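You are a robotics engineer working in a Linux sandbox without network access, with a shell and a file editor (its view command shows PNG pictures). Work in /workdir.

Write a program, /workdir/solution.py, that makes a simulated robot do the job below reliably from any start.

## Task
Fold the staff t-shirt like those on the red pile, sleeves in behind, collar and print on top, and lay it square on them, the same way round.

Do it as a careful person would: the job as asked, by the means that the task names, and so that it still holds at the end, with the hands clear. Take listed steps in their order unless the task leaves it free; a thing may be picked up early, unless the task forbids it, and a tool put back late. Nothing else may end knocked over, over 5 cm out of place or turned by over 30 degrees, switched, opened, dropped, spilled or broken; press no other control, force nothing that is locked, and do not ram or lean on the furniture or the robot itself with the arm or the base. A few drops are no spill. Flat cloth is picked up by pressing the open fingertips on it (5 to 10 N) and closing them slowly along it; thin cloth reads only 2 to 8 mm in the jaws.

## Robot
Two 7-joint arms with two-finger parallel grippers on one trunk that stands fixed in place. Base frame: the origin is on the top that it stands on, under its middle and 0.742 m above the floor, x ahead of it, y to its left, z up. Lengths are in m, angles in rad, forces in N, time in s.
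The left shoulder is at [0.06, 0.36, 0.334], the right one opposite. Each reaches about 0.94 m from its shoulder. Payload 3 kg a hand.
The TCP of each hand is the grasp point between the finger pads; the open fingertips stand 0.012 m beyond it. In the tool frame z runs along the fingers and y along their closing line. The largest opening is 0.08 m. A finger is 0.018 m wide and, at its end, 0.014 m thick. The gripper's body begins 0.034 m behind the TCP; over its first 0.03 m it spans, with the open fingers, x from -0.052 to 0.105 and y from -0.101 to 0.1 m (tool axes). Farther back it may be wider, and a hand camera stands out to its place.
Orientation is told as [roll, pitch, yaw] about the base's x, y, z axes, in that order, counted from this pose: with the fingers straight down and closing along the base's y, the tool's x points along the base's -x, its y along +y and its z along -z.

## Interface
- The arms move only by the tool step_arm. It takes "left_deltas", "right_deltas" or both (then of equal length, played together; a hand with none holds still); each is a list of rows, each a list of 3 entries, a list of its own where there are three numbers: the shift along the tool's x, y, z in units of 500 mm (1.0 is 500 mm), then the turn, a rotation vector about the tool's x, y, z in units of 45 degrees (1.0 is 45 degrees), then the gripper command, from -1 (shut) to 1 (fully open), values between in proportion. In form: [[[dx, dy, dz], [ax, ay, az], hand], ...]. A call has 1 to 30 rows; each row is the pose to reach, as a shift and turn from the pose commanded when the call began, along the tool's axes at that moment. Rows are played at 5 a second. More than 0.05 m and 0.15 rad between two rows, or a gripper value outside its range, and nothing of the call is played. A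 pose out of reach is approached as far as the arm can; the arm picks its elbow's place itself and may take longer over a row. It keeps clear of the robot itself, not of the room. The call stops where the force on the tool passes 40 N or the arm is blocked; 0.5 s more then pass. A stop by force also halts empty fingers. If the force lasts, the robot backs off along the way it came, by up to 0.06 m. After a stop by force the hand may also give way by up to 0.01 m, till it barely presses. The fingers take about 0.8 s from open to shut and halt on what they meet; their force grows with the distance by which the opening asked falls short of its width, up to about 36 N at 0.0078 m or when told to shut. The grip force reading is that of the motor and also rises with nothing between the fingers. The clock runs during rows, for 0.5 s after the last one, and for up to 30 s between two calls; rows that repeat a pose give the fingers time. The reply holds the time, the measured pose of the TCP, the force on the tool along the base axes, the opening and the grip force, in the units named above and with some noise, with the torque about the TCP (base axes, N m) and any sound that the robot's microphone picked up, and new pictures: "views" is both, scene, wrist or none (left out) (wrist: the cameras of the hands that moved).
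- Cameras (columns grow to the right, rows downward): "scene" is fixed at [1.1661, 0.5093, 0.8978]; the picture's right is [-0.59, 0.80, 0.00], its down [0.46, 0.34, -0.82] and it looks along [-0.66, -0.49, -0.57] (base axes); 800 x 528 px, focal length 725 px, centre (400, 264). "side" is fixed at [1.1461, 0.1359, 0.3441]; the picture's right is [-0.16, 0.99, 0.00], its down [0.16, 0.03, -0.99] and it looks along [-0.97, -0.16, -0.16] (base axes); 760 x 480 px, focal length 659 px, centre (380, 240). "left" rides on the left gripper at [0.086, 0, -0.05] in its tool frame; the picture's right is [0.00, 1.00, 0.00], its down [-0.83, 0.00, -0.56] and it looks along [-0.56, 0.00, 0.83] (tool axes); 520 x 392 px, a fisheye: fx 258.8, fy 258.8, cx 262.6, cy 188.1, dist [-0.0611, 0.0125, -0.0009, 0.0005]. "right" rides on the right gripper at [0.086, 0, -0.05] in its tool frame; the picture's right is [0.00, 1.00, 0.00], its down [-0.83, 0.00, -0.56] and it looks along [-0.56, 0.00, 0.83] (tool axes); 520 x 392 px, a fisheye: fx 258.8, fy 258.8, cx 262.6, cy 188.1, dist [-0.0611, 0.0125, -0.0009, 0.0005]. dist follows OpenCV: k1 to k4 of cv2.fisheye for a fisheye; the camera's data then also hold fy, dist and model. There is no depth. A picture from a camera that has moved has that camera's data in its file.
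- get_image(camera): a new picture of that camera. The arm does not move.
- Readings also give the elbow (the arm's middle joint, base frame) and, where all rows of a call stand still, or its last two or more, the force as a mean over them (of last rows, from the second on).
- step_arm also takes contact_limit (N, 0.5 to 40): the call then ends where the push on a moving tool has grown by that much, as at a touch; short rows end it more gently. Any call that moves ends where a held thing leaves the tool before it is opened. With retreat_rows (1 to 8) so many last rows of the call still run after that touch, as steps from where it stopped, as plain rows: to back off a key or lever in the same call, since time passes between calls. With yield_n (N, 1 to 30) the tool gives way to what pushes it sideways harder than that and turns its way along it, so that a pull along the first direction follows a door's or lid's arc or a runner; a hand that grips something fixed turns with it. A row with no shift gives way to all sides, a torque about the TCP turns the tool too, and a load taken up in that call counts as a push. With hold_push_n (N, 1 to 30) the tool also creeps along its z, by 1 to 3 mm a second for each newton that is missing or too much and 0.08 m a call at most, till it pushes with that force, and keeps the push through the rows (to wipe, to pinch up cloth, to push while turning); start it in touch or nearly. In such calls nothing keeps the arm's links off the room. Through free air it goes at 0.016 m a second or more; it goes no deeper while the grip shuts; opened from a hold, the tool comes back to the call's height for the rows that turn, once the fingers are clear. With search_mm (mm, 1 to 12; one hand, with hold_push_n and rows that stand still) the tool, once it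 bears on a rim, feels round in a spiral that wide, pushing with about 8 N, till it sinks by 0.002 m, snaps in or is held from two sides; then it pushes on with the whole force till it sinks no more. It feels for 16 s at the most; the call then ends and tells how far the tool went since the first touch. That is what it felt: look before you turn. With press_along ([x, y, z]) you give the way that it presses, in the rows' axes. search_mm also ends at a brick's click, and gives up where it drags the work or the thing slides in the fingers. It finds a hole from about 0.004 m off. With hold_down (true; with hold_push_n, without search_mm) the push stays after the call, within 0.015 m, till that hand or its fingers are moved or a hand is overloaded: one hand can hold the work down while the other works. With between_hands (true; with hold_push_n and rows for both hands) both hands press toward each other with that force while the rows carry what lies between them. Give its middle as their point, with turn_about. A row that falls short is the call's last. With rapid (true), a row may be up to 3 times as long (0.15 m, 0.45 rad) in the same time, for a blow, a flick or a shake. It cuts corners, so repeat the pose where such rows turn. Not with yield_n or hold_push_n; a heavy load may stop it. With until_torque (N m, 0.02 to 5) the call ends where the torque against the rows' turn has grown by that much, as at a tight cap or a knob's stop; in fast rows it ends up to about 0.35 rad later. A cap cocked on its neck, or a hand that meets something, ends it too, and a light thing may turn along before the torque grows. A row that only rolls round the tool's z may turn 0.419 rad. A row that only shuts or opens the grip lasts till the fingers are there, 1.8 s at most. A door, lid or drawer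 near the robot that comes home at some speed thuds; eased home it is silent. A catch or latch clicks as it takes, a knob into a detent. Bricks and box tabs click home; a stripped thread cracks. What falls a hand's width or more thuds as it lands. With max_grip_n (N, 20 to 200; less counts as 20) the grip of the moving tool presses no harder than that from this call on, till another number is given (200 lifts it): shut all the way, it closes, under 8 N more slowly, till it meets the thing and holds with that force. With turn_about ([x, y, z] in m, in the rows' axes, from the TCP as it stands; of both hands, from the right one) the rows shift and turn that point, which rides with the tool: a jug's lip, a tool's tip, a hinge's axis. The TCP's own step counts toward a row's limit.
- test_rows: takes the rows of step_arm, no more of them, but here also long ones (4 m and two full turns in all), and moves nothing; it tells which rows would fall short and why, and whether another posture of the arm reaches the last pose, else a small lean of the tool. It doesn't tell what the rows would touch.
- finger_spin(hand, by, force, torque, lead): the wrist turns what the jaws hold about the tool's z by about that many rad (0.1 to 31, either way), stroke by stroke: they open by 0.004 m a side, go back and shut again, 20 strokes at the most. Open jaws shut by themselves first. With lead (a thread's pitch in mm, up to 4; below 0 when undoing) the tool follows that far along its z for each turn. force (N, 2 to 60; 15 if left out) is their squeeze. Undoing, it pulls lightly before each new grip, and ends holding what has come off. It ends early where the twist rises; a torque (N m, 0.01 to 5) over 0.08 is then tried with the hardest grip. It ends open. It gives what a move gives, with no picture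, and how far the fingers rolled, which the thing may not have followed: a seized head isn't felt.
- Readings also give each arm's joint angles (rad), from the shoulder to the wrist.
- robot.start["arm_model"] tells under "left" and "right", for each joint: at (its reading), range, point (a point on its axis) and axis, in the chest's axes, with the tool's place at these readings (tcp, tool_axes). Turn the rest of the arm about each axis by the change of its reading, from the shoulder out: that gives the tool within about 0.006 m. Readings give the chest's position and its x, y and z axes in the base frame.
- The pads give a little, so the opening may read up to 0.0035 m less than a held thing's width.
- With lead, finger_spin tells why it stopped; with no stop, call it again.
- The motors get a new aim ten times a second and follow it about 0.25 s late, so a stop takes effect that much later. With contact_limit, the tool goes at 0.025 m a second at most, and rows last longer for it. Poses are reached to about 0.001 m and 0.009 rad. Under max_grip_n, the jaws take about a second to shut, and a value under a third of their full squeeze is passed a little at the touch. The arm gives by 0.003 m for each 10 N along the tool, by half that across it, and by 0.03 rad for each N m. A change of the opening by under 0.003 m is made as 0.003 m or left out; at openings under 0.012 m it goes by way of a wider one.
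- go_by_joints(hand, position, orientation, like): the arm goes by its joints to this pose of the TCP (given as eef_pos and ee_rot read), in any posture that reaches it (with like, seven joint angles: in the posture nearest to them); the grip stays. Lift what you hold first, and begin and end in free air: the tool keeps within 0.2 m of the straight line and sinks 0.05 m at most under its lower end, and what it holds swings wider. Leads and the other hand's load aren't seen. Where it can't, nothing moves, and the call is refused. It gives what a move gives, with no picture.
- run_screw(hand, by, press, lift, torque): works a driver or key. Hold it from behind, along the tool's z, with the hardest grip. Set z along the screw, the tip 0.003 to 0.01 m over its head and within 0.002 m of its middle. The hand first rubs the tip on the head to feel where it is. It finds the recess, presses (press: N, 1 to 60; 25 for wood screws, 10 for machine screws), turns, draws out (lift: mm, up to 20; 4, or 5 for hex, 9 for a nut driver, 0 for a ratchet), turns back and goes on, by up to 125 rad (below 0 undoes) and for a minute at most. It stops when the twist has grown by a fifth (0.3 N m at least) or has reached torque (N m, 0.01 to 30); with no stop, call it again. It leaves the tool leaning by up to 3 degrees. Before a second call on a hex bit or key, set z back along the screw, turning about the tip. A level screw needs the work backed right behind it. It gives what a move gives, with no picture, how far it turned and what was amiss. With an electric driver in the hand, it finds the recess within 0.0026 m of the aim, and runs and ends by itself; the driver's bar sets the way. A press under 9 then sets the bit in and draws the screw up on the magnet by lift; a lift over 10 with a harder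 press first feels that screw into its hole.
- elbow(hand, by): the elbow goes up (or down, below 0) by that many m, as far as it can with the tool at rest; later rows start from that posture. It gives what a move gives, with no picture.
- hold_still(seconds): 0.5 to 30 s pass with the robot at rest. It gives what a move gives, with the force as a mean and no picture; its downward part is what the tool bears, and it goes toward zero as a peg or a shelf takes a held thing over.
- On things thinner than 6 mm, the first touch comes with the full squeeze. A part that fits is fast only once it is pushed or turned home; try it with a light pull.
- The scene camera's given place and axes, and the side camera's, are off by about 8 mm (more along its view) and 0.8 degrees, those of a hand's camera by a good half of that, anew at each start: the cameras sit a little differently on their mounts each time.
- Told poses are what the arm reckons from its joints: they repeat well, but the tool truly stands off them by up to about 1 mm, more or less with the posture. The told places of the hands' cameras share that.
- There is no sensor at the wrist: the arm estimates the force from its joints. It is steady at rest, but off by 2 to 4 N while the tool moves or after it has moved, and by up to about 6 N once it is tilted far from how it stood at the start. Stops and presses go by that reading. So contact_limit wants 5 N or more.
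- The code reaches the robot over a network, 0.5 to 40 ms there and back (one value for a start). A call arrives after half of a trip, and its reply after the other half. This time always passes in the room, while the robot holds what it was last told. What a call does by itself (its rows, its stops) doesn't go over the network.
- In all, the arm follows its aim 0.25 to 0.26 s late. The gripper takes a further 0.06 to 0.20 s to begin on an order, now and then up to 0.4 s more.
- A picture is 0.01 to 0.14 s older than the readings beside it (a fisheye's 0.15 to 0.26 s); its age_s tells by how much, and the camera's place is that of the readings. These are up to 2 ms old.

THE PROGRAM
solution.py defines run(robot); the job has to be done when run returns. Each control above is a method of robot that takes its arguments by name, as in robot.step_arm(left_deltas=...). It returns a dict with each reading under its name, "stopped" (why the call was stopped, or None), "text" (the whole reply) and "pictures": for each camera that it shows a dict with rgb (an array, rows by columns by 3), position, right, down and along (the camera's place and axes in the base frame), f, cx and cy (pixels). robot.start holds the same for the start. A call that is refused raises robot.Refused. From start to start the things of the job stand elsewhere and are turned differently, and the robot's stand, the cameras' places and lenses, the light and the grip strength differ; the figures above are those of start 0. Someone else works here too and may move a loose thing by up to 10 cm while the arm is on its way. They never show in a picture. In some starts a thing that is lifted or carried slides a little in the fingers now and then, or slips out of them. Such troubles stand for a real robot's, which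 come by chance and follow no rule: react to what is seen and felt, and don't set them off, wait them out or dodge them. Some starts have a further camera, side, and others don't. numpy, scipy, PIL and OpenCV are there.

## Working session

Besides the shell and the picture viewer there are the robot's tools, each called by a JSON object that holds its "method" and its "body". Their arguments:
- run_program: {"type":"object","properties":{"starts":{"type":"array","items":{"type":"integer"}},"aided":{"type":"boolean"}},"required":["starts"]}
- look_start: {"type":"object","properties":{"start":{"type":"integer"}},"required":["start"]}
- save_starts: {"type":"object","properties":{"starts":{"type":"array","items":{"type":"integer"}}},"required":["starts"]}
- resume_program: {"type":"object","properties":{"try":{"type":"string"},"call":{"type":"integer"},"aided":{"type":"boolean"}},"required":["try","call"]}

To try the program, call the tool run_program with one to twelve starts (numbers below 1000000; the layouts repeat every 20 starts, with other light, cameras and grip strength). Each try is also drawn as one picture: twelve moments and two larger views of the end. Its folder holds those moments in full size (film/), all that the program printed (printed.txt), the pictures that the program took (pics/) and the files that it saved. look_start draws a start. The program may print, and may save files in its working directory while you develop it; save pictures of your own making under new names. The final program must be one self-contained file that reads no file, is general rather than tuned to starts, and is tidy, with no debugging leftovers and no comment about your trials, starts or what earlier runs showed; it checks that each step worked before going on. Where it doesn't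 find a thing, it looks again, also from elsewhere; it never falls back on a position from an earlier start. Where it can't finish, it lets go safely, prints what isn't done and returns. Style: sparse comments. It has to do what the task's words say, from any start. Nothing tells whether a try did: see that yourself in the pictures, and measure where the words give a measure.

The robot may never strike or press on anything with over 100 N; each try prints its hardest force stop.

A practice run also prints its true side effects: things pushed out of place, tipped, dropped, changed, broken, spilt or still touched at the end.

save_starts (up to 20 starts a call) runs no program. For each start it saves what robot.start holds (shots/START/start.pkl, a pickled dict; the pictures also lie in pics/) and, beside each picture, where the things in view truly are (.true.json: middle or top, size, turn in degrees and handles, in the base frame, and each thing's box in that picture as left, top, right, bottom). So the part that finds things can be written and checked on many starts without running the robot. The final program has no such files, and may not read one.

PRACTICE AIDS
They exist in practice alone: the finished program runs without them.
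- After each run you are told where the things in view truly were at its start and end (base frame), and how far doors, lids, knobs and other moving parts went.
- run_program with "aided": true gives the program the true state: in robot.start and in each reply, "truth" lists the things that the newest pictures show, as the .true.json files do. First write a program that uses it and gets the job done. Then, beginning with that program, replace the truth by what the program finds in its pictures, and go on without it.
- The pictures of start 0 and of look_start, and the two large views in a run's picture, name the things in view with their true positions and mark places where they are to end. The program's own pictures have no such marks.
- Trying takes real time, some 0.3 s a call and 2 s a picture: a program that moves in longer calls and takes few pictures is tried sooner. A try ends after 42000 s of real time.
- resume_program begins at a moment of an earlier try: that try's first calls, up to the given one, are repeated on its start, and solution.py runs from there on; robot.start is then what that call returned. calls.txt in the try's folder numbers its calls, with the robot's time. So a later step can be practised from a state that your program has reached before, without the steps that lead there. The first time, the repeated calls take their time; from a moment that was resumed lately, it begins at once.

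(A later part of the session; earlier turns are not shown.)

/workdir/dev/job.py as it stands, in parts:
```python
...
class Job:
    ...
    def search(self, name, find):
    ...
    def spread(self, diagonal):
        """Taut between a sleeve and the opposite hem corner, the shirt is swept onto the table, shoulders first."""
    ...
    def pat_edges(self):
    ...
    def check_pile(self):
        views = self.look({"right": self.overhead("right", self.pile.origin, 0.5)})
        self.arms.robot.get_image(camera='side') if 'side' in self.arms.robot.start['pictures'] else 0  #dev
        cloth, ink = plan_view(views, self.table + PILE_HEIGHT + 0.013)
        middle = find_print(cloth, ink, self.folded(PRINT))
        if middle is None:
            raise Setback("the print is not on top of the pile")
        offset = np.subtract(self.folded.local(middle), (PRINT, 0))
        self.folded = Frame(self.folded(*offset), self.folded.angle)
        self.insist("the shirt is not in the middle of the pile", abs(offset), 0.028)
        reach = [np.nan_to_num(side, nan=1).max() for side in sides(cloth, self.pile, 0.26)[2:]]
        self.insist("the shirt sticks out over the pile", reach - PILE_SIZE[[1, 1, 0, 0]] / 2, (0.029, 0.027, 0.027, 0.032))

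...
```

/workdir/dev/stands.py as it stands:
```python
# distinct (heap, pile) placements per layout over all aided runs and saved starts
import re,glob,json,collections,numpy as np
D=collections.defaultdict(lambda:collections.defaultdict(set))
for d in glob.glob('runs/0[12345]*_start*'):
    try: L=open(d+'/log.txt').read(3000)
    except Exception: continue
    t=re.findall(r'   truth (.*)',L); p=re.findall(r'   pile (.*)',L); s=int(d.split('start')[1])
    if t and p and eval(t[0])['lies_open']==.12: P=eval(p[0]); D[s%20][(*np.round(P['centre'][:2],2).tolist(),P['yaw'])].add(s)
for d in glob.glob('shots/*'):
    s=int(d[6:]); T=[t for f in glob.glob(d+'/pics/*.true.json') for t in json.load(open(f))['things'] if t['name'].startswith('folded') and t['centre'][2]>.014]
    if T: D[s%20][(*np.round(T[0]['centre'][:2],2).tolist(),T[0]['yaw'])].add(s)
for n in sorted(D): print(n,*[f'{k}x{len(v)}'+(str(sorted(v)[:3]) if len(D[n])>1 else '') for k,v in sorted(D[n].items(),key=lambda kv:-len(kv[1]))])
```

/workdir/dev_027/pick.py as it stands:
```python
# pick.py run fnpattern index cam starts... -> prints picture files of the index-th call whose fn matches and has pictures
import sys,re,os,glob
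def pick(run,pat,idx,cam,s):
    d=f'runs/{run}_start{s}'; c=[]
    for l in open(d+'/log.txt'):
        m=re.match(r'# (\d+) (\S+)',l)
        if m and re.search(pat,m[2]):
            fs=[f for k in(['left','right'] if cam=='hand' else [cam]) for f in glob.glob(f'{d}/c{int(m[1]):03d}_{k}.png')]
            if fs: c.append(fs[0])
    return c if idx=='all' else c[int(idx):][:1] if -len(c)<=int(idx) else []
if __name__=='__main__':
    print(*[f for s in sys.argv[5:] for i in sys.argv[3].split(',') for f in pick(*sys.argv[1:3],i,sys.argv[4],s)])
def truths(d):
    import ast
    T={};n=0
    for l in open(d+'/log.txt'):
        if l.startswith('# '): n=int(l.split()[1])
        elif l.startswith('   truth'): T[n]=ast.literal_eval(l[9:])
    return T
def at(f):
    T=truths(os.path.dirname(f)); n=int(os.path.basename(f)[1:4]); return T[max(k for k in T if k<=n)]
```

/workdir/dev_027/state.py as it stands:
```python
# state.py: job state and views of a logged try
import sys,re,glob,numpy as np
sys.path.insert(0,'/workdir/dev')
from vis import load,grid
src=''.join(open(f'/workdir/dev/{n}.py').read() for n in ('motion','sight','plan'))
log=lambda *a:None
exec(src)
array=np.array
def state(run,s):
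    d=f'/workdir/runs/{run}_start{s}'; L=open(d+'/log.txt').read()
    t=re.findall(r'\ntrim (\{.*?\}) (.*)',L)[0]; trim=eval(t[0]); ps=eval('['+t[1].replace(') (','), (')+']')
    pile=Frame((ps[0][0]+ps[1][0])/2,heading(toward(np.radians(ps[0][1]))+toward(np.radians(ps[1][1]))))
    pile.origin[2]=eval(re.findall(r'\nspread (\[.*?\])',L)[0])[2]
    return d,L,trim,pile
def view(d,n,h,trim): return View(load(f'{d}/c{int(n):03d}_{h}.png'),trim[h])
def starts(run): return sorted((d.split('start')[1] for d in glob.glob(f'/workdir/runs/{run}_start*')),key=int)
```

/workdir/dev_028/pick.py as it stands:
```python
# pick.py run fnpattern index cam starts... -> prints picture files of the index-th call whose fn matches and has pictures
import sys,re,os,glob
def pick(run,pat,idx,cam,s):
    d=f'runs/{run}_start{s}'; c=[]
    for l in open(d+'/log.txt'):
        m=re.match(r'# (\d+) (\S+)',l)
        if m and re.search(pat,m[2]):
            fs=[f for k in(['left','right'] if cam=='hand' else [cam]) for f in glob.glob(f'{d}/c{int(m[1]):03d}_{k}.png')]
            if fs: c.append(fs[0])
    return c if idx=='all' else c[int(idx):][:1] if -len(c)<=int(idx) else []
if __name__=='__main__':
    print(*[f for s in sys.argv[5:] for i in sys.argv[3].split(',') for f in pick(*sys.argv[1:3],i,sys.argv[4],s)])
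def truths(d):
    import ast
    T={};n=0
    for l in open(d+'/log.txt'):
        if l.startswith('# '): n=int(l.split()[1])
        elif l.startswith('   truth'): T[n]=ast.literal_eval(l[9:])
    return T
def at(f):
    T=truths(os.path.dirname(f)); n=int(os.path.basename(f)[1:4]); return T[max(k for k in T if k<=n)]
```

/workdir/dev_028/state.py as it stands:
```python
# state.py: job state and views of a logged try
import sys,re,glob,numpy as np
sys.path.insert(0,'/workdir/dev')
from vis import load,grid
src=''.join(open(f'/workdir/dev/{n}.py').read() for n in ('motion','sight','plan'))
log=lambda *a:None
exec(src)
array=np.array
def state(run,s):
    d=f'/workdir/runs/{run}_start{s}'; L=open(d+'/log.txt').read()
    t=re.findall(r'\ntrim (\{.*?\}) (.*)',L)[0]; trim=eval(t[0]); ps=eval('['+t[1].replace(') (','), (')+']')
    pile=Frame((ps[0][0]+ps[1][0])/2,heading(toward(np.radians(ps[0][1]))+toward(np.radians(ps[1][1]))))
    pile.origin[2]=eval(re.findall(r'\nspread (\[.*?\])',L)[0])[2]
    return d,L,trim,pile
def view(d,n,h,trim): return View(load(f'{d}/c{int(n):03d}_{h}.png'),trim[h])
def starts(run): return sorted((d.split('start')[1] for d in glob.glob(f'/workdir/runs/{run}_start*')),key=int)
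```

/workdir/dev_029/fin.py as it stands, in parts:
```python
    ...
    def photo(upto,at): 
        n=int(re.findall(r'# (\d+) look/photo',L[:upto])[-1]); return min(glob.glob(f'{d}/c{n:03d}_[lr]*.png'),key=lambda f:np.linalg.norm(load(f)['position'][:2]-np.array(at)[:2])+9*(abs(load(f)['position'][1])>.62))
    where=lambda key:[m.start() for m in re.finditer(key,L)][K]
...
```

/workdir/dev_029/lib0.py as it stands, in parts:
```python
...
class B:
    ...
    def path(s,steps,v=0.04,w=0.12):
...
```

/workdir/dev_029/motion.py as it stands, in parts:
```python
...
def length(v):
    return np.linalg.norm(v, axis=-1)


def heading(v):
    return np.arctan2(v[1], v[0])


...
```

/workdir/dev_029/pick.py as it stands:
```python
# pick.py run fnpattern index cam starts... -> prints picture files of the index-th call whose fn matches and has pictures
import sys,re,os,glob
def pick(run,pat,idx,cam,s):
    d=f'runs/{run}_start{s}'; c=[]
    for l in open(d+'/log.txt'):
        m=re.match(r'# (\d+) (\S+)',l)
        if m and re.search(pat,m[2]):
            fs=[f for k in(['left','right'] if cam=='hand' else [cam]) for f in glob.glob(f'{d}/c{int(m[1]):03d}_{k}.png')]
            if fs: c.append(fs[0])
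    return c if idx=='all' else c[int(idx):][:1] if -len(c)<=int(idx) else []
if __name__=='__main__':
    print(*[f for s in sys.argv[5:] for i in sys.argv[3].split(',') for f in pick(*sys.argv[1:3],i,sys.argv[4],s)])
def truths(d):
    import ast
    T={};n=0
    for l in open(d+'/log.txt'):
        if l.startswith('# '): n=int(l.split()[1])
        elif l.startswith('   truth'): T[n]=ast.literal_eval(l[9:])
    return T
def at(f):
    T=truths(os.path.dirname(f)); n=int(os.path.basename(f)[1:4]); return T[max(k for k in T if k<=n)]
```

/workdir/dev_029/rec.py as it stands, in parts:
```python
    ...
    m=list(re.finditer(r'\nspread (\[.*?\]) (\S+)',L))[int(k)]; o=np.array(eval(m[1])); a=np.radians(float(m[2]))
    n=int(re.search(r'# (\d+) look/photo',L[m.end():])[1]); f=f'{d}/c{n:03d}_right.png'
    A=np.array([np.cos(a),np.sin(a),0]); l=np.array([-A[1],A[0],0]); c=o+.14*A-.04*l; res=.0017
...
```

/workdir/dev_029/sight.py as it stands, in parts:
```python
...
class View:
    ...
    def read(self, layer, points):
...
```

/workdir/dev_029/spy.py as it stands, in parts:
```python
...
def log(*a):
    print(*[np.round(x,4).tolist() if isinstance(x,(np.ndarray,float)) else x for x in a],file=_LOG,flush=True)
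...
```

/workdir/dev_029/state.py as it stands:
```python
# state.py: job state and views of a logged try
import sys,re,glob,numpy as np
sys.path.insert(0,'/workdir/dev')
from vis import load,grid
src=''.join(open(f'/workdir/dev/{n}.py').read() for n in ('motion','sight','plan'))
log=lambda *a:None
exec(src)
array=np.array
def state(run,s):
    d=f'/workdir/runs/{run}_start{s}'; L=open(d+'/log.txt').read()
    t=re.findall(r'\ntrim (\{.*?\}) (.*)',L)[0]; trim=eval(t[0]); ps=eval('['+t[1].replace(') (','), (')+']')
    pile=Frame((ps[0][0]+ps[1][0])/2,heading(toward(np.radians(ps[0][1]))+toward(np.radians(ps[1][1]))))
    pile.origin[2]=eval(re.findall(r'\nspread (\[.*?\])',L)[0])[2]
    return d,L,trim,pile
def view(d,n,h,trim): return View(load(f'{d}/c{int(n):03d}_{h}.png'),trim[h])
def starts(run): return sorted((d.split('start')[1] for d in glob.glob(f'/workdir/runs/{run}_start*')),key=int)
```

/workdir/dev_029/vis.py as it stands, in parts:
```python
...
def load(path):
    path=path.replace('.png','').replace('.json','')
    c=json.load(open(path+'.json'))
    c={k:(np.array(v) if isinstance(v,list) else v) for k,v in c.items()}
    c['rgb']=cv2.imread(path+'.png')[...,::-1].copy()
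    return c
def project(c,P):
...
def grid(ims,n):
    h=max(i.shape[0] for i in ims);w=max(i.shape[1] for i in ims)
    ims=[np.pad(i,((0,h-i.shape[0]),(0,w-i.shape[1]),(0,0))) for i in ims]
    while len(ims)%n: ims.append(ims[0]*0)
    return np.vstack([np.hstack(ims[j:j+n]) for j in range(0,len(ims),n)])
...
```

```bash
cd /workdir; python3 - <<'E'
import glob,cv2,re,sys,numpy as np
sys.path.insert(0,'dev')
from vis import *
ims=[]
for s in (148,141,144):
    d=f'runs/030_start{s}'
    L=open(d+'/log.txt').read(); k=L.index('middle of the pile'); P=eval(re.findall(r'   pile (.*)',L[:k])[-1])
    n=int(re.findall(r'# (\d+) halve/photo',L)[0]); ne=int(re.findall(r'# (\d+) look/photo',L[:k])[-1]); nl=int(re.findall(r"# (\d+) fold_shirt/lay_on.*'left'",L[:k])[-1])
    for f in (f'c{n:03d}_right',f'c{n:03d}_left',f'c{nl:03d}_right'): ims.append(load(f'{d}/{f}.png')['rgb'].copy())
    fs=glob.glob(d+f'/c{ne+1:03d}_side.png')+glob.glob(d+f'/c{ne+2:03d}_side.png')+[d+f'/c{ne:03d}_scene.png']
    c=load(fs[0]); u,v=project(c,np.array(P['centre'])+[0,0,.02]); im=cv2.getRectSubPix(c['rgb'],(390,294),(float(np.clip(u,195,560)),float(np.clip(v,147,330)))); im=cv2.resize(im,(520,392)); cv2.putText(im,str(s),(5,25),0,.9,(0,255,0),2); ims.append(im)
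cv2.imwrite('v/a.jpg',grid(ims,4)[...,::-1],[1,90])
E
grep -c "pat_edges.*changed" runs/030_start{148,141,144}/log.txt; grep -E "pat_edges.*changed" runs/030_start148/log.txt | cut -c1-70
```

```text
runs/030_start148/log.txt:8
runs/030_start141/log.txt:15
runs/030_start144/log.txt:8
# 74 fold_shirt/pat_edges t 193.9 r[0.298, -0.181, 0.064] w0.0496  sto
# 77 fold_shirt/pat_edges t 198.6 r[0.43, -0.182, 0.052] w0.0499  stop
# 80 fold_shirt/pat_edges t 203.4 r[0.549, -0.186, 0.052] w0.0499  sto
# 83 fold_shirt/pat_edges t 208.0 r[0.547, -0.25, 0.051] w0.0499  stop
# 86 fold_shirt/pat_edges t 213.0 r[0.546, -0.351, 0.051] w0.0499  sto
# 89 fold_shirt/pat_edges t 217.5 r[0.543, -0.416, 0.055] w0.0499  sto
# 92 fold_shirt/pat_edges t 222.2 r[0.424, -0.412, 0.054] w0.0498  sto
# 95 fold_shirt/pat_edges t 226.2 r[0.294, -0.409, 0.069] w0.0496  sto
```

View /workdir/v/a.jpg

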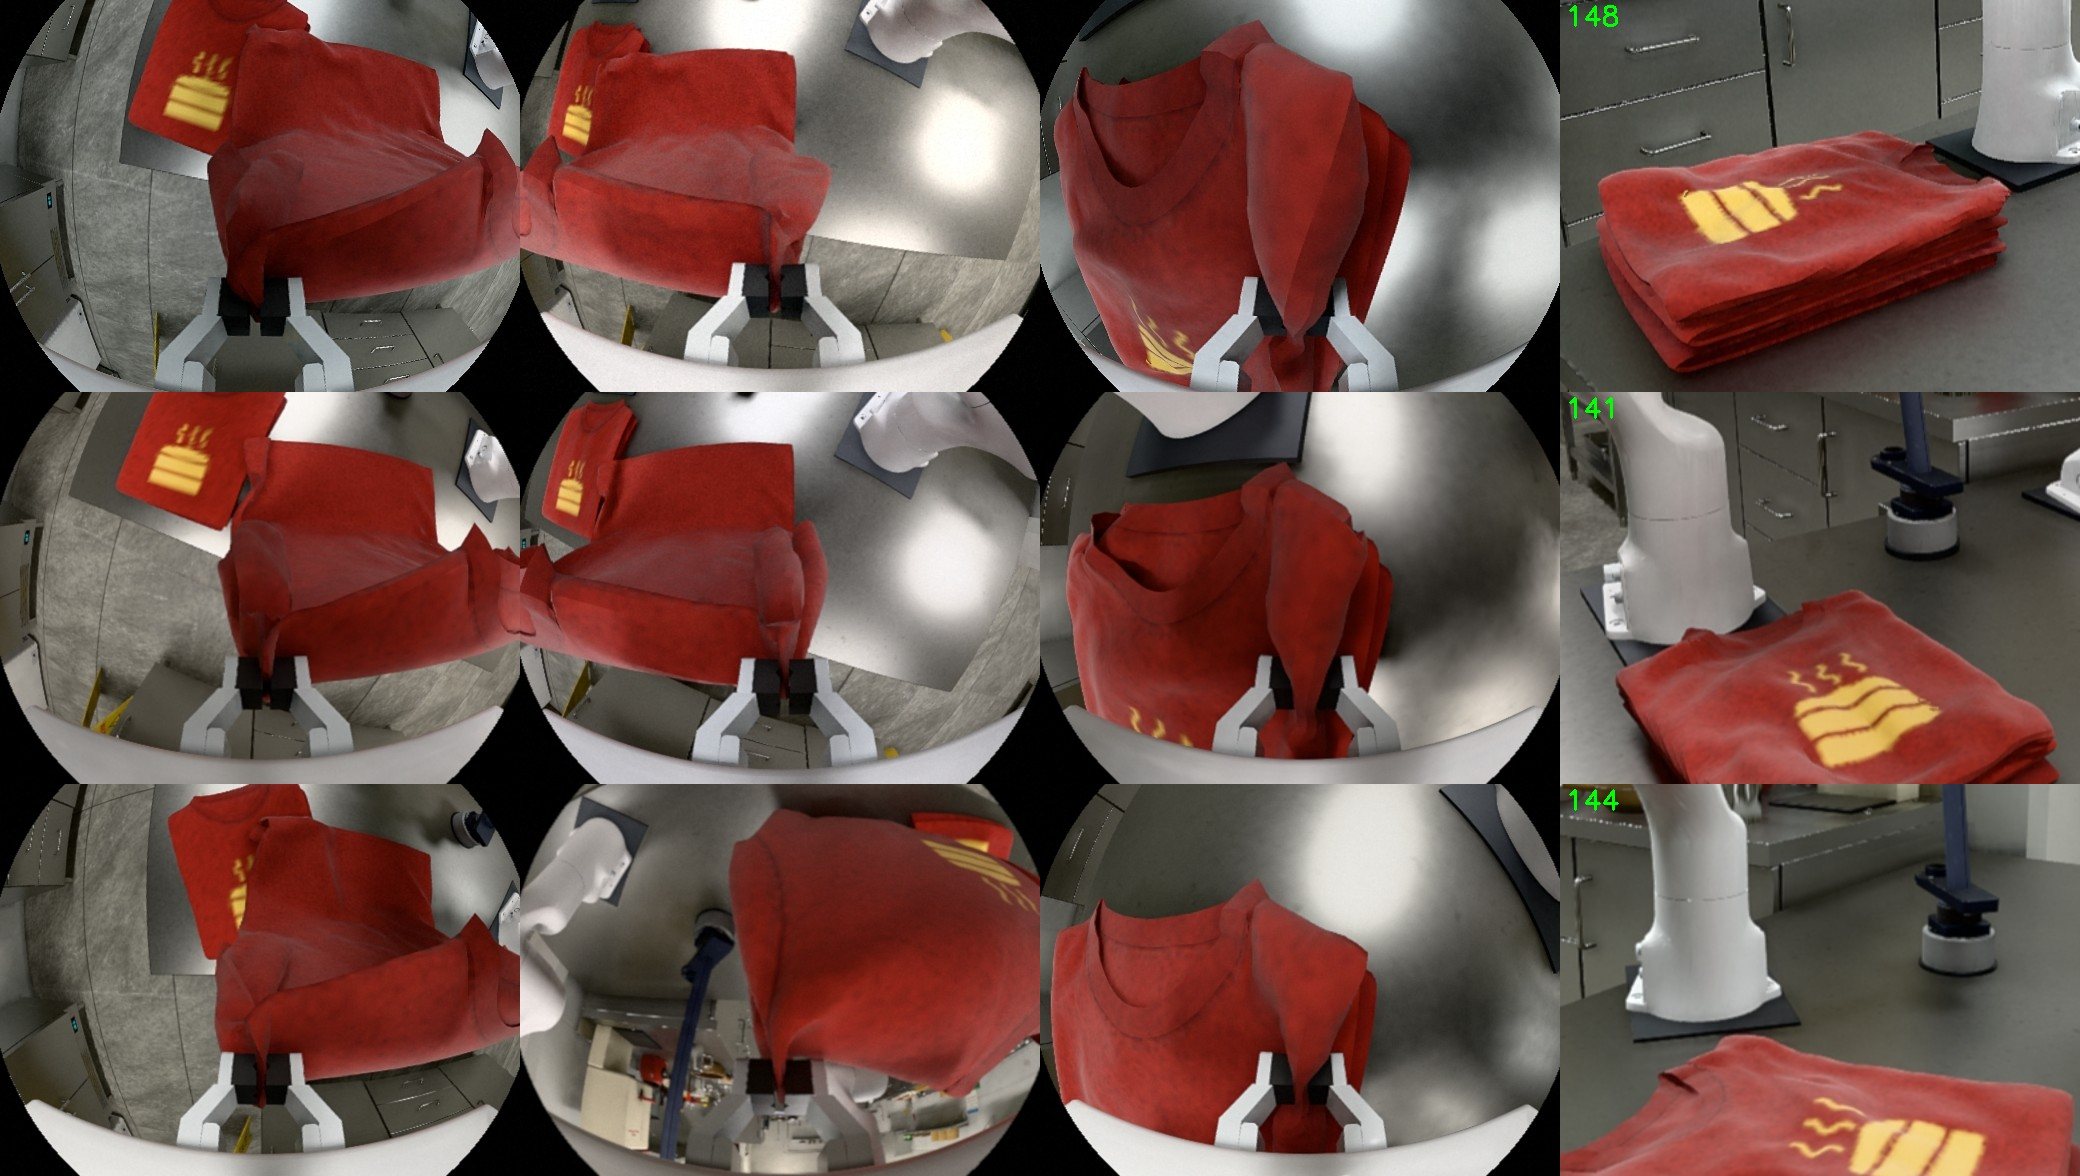

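```bash
cd /workdir && cat dev/rec.py; cat > /tmp/h4.py <<'E'
import sys,re,glob,numpy as np; sys.path.insert(0,'dev')
from pick import truths
for d in sorted(glob.glob(f'runs/{sys.argv[1]}_start*')):
    L=open(d+'/log.txt').read(); T=truths(d); out=[]
    for m in re.finditer(r'\nspread ',L):
        n=int(re.findall(r'# (\d+) take_lowest/photo',L[:m.start()])[-1]); n2=int(re.findall(r'# (\d+) \S+take_diagonal',L[:m.start()])[-1])
        t=T[n]; c=np.array(t['own_corners']); f=lambda p:'%d'%(np.degrees(np.arctan2(p[1]-0,p[0]-.38))%360)
        ok=re.search(r'\ncollar (\S+)',L[m.end():])[1][:3]
        u=T.get(n2); g=lambda p:'%.0f,%.0f'%(100*(p[0]-.38-.3*(1.04-p[2])/.62),100*p[1])
        out.append(f"{c[:,2].argmax()}{c[:,2].argmin()} z{100*(c[:,2].max()-1.04):.0f} N{f(t['neck'])} S{f(c[3])} H{f(c[1])} >N{g(u['neck'])} S{g(u['own_corners'][3])} H{g(u['own_corners'][1])} [{ok}]")
    print(d[-3:],' | '.join(out))
E
python3 /tmp/h4.py 030
```

```text
# rec.py run start:k ... : k-th collar look (rectified), with true keypoints
import sys,re,glob; sys.path.insert(0,'dev')
from vis import *; from ortho import ortho; from pick import *
run=sys.argv[1]; ims=[]
for sk in sys.argv[2:]:
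    s,k=sk.split(':'); d=f'runs/{run}_start{s}'; L=open(d+'/log.txt').read()
    m=list(re.finditer(r'\nspread (\[.*?\]) (\S+)',L))[int(k)]; o=np.array(eval(m[1])); a=np.radians(float(m[2]))
    n=int(re.search(r'# (\d+) look/photo',L[m.end():])[1]); f=f'{d}/c{n:03d}_right.png'
    A=np.array([np.cos(a),np.sin(a),0]); l=np.array([-A[1],A[0],0]); c=o+.14*A-.04*l; res=.0017
    im=ortho(f,c,a,o[2]+.004,(.28,.42),res)
    px=lambda p:(int(((np.array(p)-c)@l+.42)/res),int(((np.array(p)-c)@A+.28)/res))
    t=at(f)
    for nme,p in zip(('H0','H1','S2','S3','N'),t['own_corners']+[t['neck']]): cv2.circle(im,px(p),2,(0,255,255),-1); cv2.putText(im,nme,px(p),0,.4,(0,255,255),1)
    cv2.putText(im,sk,(5,25),0,.8,(0,255,0),2); ims.append(im)
cv2.imwrite('v/a.jpg',grid(ims,4)[...,::-1],[1,90])
140 20 z-0 N26 S144 H131 >N-7,6 S-31,-3 H-25,-3 [0.7] | 20 z0 N180 S323 H174 >N-14,-2 S2,-3 H-26,-4 [2.5] | 20 z0 N230 S337 H50 >N-13,-6 S2,-3 H-30,2 [2.5] | 20 z-0 N191 S316 H48 >N-16,-3 S-4,-6 H-31,-3 [2.5]
141 20 z-1 N97 S255 H312 >N-18,5 S-25,-3 H-18,-1 [0.5] | 20 z-1 N80 S287 H158 >N-13,1 S-4,-7 H-25,-1 [1.6]
142 20 z-1 N65 S229 H295 >N-9,8 S-30,-2 H-21,-2 [0.9] | 13 z-1 N233 S29 H189 >N-19,-0 S-13,3 H-3,-0 [2.5]
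144 20 z-1 N60 S218 H235 >N-16,8 S-31,-3 H-23,-4 [1.0] | 20 z-1 N175 S311 H139 >N-15,-2 S-1,-5 H-23,-1 [2.5] | 02 z-0 N249 S57 H117 >N-10,-9 S-8,5 H-18,4 [2.3] | 31 z-12 N335 S85 H343 >N3,-5 S-5,1 H-1,2 [2.4]
145 20 z-1 N128 S276 H288 >N-19,3 S-25,-2 H-20,-1 [0.9] | 13 z1 N7 S243 H235 >N-25,11 S-1,-0 H-1,-2 [2.5] | 13 z-1 N257 S77 H247 >N-18,-6 S-2,2 H-1,-2 [2.5] | 13 z-1 N257 S51 H244 >N-20,-5 S-4,3 H-1,-2 [2.5]
147 20 z-0 N40 S175 H201 >N-8,5 S-34,-2 H-28,-3 [0.8]
148 20 z-0 N21 S112 H124 >N-12,8 S-26,-3 H-19,-1 [0.8] | 20 z-1 N180 S329 H168 >N-15,-2 S2,-4 H-29,-3 [2.5] | 20 z2 N279 S47 H180 >N-11,-5 S-12,5 H-29,-5 [2.5] | 02 z-0 N318 S251 H295 >N-24,-7 S-24,-1 H-19,-2 [2.5]
149 20 z-1 N61 S226 H233 >N-10,7 S-29,-4 H-23,-4 [0.6] | 20 z-0 N140 S44 H283 >N-15,3 S-0,3 H-19,-6 [0.7]
152 20 z-0 N150 S320 H327 >N-19,3 S-23,-2 H-15,-2 [0.7] | 13 z-0 N64 S17 H205 >N-23,4 S-3,3 H-2,-1 [2.5] | 02 z1 N16 S203 H122 >N-29,-5 S-29,7 H-11,4 [0.7]
155 20 z-1 N105 S260 H311 >N-12,7 S-30,-4 H-20,-2 [1.1] | 20 z-0 N135 S314 H170 >N-16,1 S-4,-5 H-22,-2 [2.5]
157 20 z-1 N38 S163 H171 >N-9,8 S-29,-3 H-23,-3 [0.8] | 13 z-1 N153 S162 H221 >N-2,-2 S-1,0 H-2,-1 [2.5] | 13 z-0 N65 S284 H265 >N-28,2 S-2,-1 H-0,-1 [2.5] | 13 z-0 N286 S16 H265 >N-34,-2 S-1,-0 H-0,-1 [2.5]
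158 20 z-1 N68 S192 H224 >N-14,7 S-25,-3 H-19,-2 [0.8] | 20 z-1 N145 S323 H120 >N-15,-1 S2,-2 H-21,-1 [2.5] | 20 z0 N248 S4 H227 >N-13,-6 S0,2 H-26,-4 [2.5] | 20 z0 N177 S312 H101 >N-17,-2 S-7,-3 H-27,0 [2.5]
```

```bash
cd /workdir && python3 - <<'E'
import glob,cv2,re,sys,numpy as np
sys.path.insert(0,'dev')
from vis import *; from pick import truths
ims=[]
for s,k in ((140,0),(140,1),(148,1),(158,1)):
    d=f'runs/030_start{s}'; L=open(d+'/log.txt').read(); T=truths(d); m=list(re.finditer(r'\nspread ',L))[k]
    n=int(re.findall(r'# (\d+) take_lowest/photo',L[:m.start()])[-1]); n2=int(re.findall(r'# (\d+) \S+take_diagonal',L[:m.start()])[-1])
    n3=int(re.search(r"# (\d+) \S+spread.*scene",L[m.end():])[1]); n4=int(re.search(r'# (\d+) look/photo',L[m.end():])[1])
    print(s,k,T[n]['own_corners'],T[n2]['own_corners'],re.findall(r'# %d .*'%n2,L)[0][30:90])
    for q,cam in ((n,'scene'),(n,'right'),(n2,'scene'),(n4,'right')):
        c=load(f'{d}/c{q:03d}_{cam}.png'); im=c['rgb'].copy(); t=T[q]
        for nme,p in zip(('H0','H1','S2','S3','N'),t['own_corners']+[t['neck']]): cv2.putText(im,nme,tuple(int(x) for x in project(c,np.array(p))),0,.6,(0,255,255),2)
        ims.append(cv2.resize(im,(480,340)))
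cv2.imwrite('v/a.jpg',grid(ims,4)[...,::-1],[1,90])
E
```

```text
140 0 [[0.468, -0.027, 0.313], [0.365, 0.017, 0.529], [0.369, -0.002, 1.037], [0.349, 0.022, 0.412]] [[0.685, 0.002, 0.383], [0.382, -0.026, 0.528], [0.369, -0.002, 1.037], [0.371, -0.026, 0.41]] t 57.2 r[0.68, -0.001, 0.421] w0.0036 ['scene']  
140 1 [[0.392, -0.011, 0.273], [0.312, 0.006, 0.504], [0.381, -0.026, 1.044], [0.454, -0.054, 0.363]] [[0.669, 0.014, 0.384], [0.382, -0.037, 0.5], [0.38, -0.026, 1.044], [0.683, -0.034, 0.446]] t 194.2 r[0.68, 0.001, 0.415] w0.0026 ['scene']  
148 1 [[0.426, -0.013, 0.263], [0.326, 0.011, 0.49], [0.384, -0.017, 1.035], [0.451, -0.042, 0.35]] [[0.689, -0.014, 0.38], [0.356, -0.028, 0.49], [0.384, -0.017, 1.035], [0.686, -0.036, 0.447]]  t 299.9 r[0.68, -0.001, 0.416] w0.0035 ['scene']  
158 1 [[0.39, -0.029, 0.274], [0.345, 0.06, 0.51], [0.391, -0.03, 1.034], [0.46, -0.06, 0.361]] [[0.681, -0.006, 0.39], [0.427, -0.012, 0.504], [0.391, -0.03, 1.033], [0.685, -0.016, 0.46]]  t 289.2 r[0.679, 0.001, 0.415] w0.0035 ['scene']  
```

View /workdir/v/a.jpg

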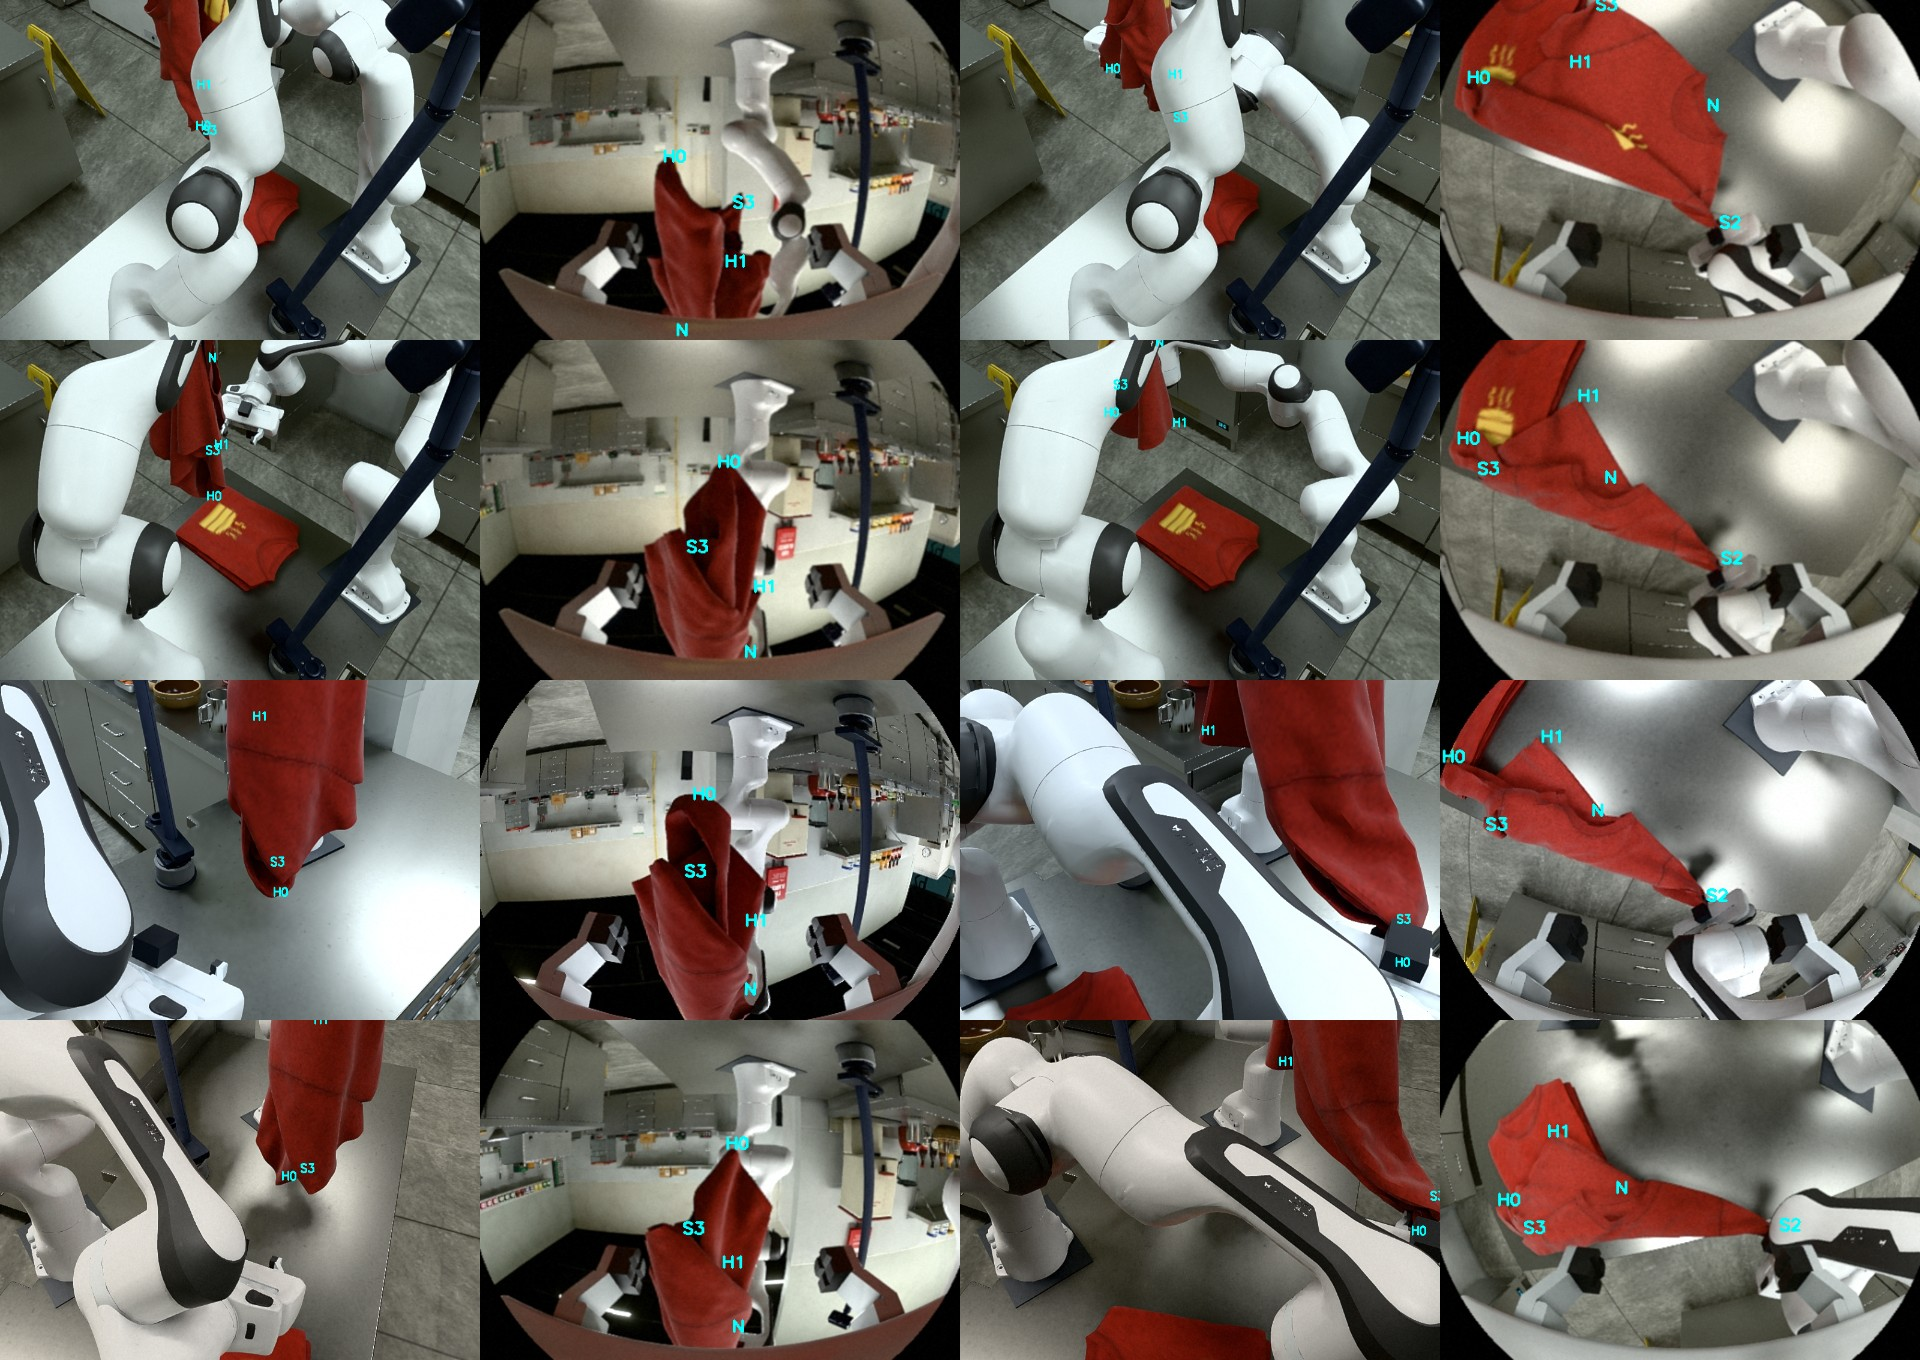

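```bash
cd /workdir && cat > dev/t_bulge.py <<'E'
import sys; sys.path.insert(0,'dev')
from state import *
from pick import truths
def bulge(views,centre):
    span = np.arange(-0.17, 0.17, 0.005)
    points = centre + np.stack(np.meshgrid(span, span, np.arange(-.11,.2,.005), indexing="ij"), -1)
    labels, _ = ndimage.label(np.all([v.read("cloth", points) > 0.4 for v in views], 0), np.ones((3, 3, 3)))
    solid = points[(np.bincount(labels.ravel()) > 150)[labels] & (labels > 0)]
    bottom = solid[np.argsort(solid[:, 2])[3]]
    end = solid[(solid[:, 2] < bottom[2] + 0.03) & (length(solid - bottom) < 0.06)].mean(0)
    return solid[abs(solid[:,2]-bottom[2]-.135)<.03].mean(0)-end
rows=[]
for run in sys.argv[1:]:
  for s in starts(run):
    try: d,L,trim,pile=state(run,s)
    except Exception: continue
    T=truths(d)
    for k,m in enumerate(re.finditer(r'\nspread ',L)):
        ns=re.findall(r'# (\d+) take_lowest/photograph t \S+ (.)',L[:m.start()])[-3:]
        t=T[int(ns[-1][0])]; c=np.array(t['own_corners'])
        if c[:,2].argmax()!=2 or ns[0][1]!='r': continue
        b=bulge([view(d,n,'right',trim) for n,_ in ns],np.array([.38,0,.3])); dg=lambda v:np.degrees(heading(v))%360
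        ok=re.search(r'\ncollar (\S+)',L[m.end():])
        rows.append((run>'028',dg(b),'%s:%s.%d b%.0f/%.0f S%.0f/%.0f [%s]'%(run[1:],s,k,dg(b),100*length(b[:2]),dg(c[3]-c[0]),100*length((c[3]-c[0])[:2]),ok and ok[1][:3])))
for g in (0,1): print(*[r[2] for r in sorted(rows) if r[0]==g],sep='; ',end='\n\n')
E
python3 dev/t_bulge.py 024 027 028 029 030; for x in "030_start148 139 142" "030_start155 133 136"; do set -- $x; grep -v "^   truth" runs/$1/log.txt | awk "/^# $2 /,/^# $(($3+1)) /" | cut -c1-200; done
```

```text
27:65.1 b17/5 S330/10 [0.6]; 24:57.5 b51/1 S68/6 [3.0]; 27:62.1 b56/2 S300/7 [3.0]; 27:75.3 b62/8 S26/16 [1.2]; 24:53.3 b76/2 S306/6 [0.7]; 27:62.3 b78/4 S39/6 [3.0]; 27:75.2 b88/7 S46/13 [1.8]; 24:56.4 b93/8 S57/10 [1.5]; 27:75.1 b115/2 S45/1 [1.8]; 24:45.3 b118/2 S244/5 [1.7]; 28:111.1 b119/3 S274/4 [3.0]; 27:62.2 b133/3 S2/3 [1.9]; 24:59.1 b141/7 S99/12 [0.7]; 24:48.3 b142/2 S175/5 [2.0]; 28:111.0 b148/9 S150/14 [0.7]; 24:48.0 b153/10 S159/14 [0.7]; 24:49.2 b155/4 S87/9 [0.8]; 24:45.2 b156/6 S103/8 [0.9]; 24:57.4 b157/4 S96/7 [3.0]; 24:53.2 b160/5 S92/9 [1.0]; 24:57.0 b160/10 S177/15 [0.7]; 24:59.2 b163/7 S119/9 [0.9]; 24:52.2 b168/8 S113/5 [0.9]; 24:56.2 b170/5 S82/7 [0.7]; 24:49.1 b170/5 S108/8 [0.8]; 24:43.1 b170/3 S94/6 [0.6]; 27:65.0 b172/9 S189/13 [0.7]; 24:44.2 b172/7 S227/12 [0.9]; 28:100.0 b172/7 S165/12 [0.5]; 27:67.0 b174/8 S175/12 [0.7]; 24:53.1 b175/5 S114/9 [0.7]; 28:107.0 b176/8 S181/14 [0.6]; 24:41.1 b177/8 S180/13 [1.0]; 24:43.2 b178/6 S129/9 [0.6]; 24:52.1 b179/10 S172/5 [0.8]; 24:42.2 b179/8 S134/9 [0.8]; 24:42.1 b180/9 S139/9 [0.7]; 28:105.0 b180/8 S180/13 [0.6]; 24:48.1 b181/8 S187/11 [1.5]; 28:118.0 b184/7 S188/12 [0.6]; 28:104.0 b184/7 S192/12 [0.8]; 28:97.0 b189/6 S186/12 [0.8]; 27:68.0 b190/8 S177/13 [0.6]; 24:59.0 b190/7 S186/13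 [1.7]; 24:45.1 b191/6 S159/12 [0.8]; 28:110.0 b191/6 S184/12 [0.5]; 24:49.0 b192/7 S194/12 [0.5]; 24:53.0 b193/7 S193/11 [0.6]; 24:57.1 b195/9 S182/6 [0.8]; 27:69.0 b196/7 S186/12 [0.6]; 24:44.1 b198/7 S218/14 [0.9]; 27:78.0 b199/7 S186/12 [0.5]; 24:41.2 b200/7 S191/11 [1.0]; 27:62.0 b200/7 S182/12 [0.6]; 24:48.2 b200/8 S199/12 [0.5]; 24:56.1 b203/8 S132/7 [0.8]; 24:41.0 b203/7 S205/12 [0.5]; 24:52.0 b204/7 S209/12 [0.6]; 24:43.0 b205/6 S200/12 [0.2]; 27:70.0 b208/7 S205/11 [0.6]; 28:125.0 b209/6 S204/11 [0.5]; 24:44.0 b209/8 S205/14 [0.9]; 27:77.0 b212/6 S187/11 [0.9]; 28:112.0 b218/6 S226/8 [0.5]; 27:117.0 b220/7 S194/13 [0.8]; 24:42.0 b221/8 S211/9 [0.7]; 24:45.0 b221/7 S215/10 [0.6]; 24:56.0 b222/6 S225/12 [0.7]; 27:63.0 b231/7 S214/7 [0.5]; 24:57.2 b240/7 S216/10 [0.8]; 27:75.0 b241/8 S232/9 [0.7]; 27:61.0 b246/7 S215/13 [0.8]; 28:106.0 b262/6 S256/10 [2.8]; 24:49.3 b269/3 S319/13 [1.1]; 28:112.1 b321/5 S287/10 [2.1]; 24:56.3 b339/1 S288/7 [3.0]

30:155.1 b44/3 S330/8 [2.5]; 30:149.1 b58/4 S36/6 [0.7]; 30:140.2 b81/2 S338/8 [2.5]; 30:158.1 b83/3 S336/8 [2.5]; 30:140.3 b91/2 S317/7 [2.5]; 30:140.1 b97/5 S325/8 [2.5]; 30:144.1 b99/3 S310/6 [2.5]; 30:148.1 b131/5 S311/4 [2.5]; 30:158.3 b145/5 S275/5 [2.5]; 30:158.2 b150/4 S26/3 [2.5]; 29:111.0 b156/9 S148/12 [0.9]; 30:148.0 b160/7 S144/13 [0.8]; 30:140.0 b161/7 S158/13 [0.7]; 29:107.0 b166/9 S182/14 [0.9]; 30:157.0 b168/8 S170/13 [0.8]; 30:144.0 b176/8 S185/12 [1.0]; 29:137.0 b178/8 S176/15 [0.8]; 30:158.0 b182/8 S183/13 [0.8]; 29:134.0 b185/7 S176/13 [0.9]; 30:147.0 b207/7 S187/12 [0.8]; 29:133.0 b207/6 S194/12 [0.8]; 29:138.0 b217/7 S215/13 [0.8]; 29:139.0 b221/6 S203/12 [0.9]; 29:136.0 b222/7 S220/9 [0.7]; 29:106.0 b223/6 S218/10 [0.6]; 30:149.0 b225/6 S206/11 [0.6]; 29:110.0 b226/6 S224/12 [0.8]; 30:141.0 b227/6 S219/12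 [0.5]; 30:152.0 b228/8 S233/9 [0.7]; 29:123.0 b229/6 S221/13 [0.7]; 29:125.0 b235/7 S222/9 [0.8]; 30:142.0 b239/7 S227/13 [0.9]; 30:145.0 b241/7 S236/13 [0.9]; 30:155.0 b259/8 S248/14 [1.1]; 30:141.1 b292/2 S274/8 [1.6]

# 139 pinch_tip/pinch t 337.1 l[0.552, -0.127, 0.135] w0.08   
   state ([0.171, 0.848, 0.763, 1.581, -0.661, 0.991, -2.71], [-1.6, -0.5, -0.1]) ([-0.36, -0.365, -0.435, 2.351, -0.169, 1.131, -0.997], [0.9, 1.3, 0.9]) real 2.4
# 140 pinch/raise_elbows t 338.3 l[0.552, -0.127, 0.136] w0.08   ['left hand out of reach, approached as far as the arm can: row 1']
   state ([0.433, 0.716, 0.415, 1.606, -0.339, 0.895, -2.878], [-1.5, 0.1, -0.7]) ([-0.36, -0.365, -0.435, 2.351, -0.169, 1.131, -0.997], [0.9, 1.3, 0.8]) real 0.9
# 141 pinch_tip/pinch t 339.7 l[0.554, -0.128, 0.045] w0.0594   
   state ([0.436, 0.887, 0.394, 1.58, -0.393, 0.742, -2.878], [-7.8, 11.6, 31.9]) ([-0.36, -0.365, -0.435, 2.349, -0.169, 1.131, -0.997], [0.3, 1.5, 0.4]) real 18.2
# 142 pinch/touch t 340.6 l[0.555, -0.129, 0.046] w0.0598  stopped in row 2 (left hand): the force on the tool passed its limit at 46 N (the readings are from after the stop); the commanded pose is no
   state ([0.417, 0.888, 0.41, 1.583, -0.386, 0.735, -2.896], [-0.7, 0.9, 1.5]) ([-0.36, -0.365, -0.435, 2.349, -0.169, 1.131, -0.997], [0.5, 2.1, 0.4]) real 20.1
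   pile {'centre': [0.398, -0.3, 0.02], 'yaw': 89.0}
# 143 pinch/set_jaws t 341.9 l[0.555, -0.129, 0.044] w0.0019 ['scene', 'left']  
# 133 look/raise_elbows t 317.5 r[0.361, -0.691, 0.356] w0.08   ['right hand out of reach, approached as far as the arm can: row 1']
   state ([-0.099, 0.159, 0.85, 1.883, -0.087, 1.627, 0.086], [0.2, -0.7, 0.9]) ([-0.593, -0.332, -0.222, 2.353, -0.08, 1.114, -1.072], [1.0, -1.5, 1.0]) real 1.6
pinch {'left': ([0.379, 0.075, -0.006], 0.82, 0.0, 0.0, 0.04)}
# 134 pinch_tip/pinch t 319.8 l[0.38, 0.074, 0.141] w0.08   
   state ([-0.091, 0.026, 0.813, 2.635, -0.038, 0.489, 1.583], [0.7, -0.8, 1.1]) ([-0.592, -0.332, -0.223, 2.353, -0.08, 1.114, -1.072], [1.0, -1.4, 0.9]) real 1.6
# 135 pinch_tip/pinch t 321.1 l[0.382, 0.074, 0.044] w0.0585   
   state ([0.353, 0.346, 0.279, 2.597, -0.464, 0.201, 1.899], [-1.4, 9.0, 27.2]) ([-0.592, -0.332, -0.223, 2.353, -0.082, 1.114, -1.072], [1.4, -0.7, 1.2]) real 13.4
# 136 pinch/touch t 322.0 l[0.383, 0.074, 0.044] w0.0573  stopped in row 2 (left hand): the force on the tool passed its limit at 44 N (the readings are from after the stop); the commanded pose is now
   state ([0.387, 0.344, 0.241, 2.606, -0.471, 0.166, 1.908], [0.1, -0.8, 4.4]) ([-0.592, -0.332, -0.223, 2.353, -0.082, 1.114, -1.072], [1.4, -0.9, 1.6]) real 17.6
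# 137 pinch/set_jaws t 323.2 l[0.383, 0.074, 0.043] w0.0 ['scene', 'left']  
```

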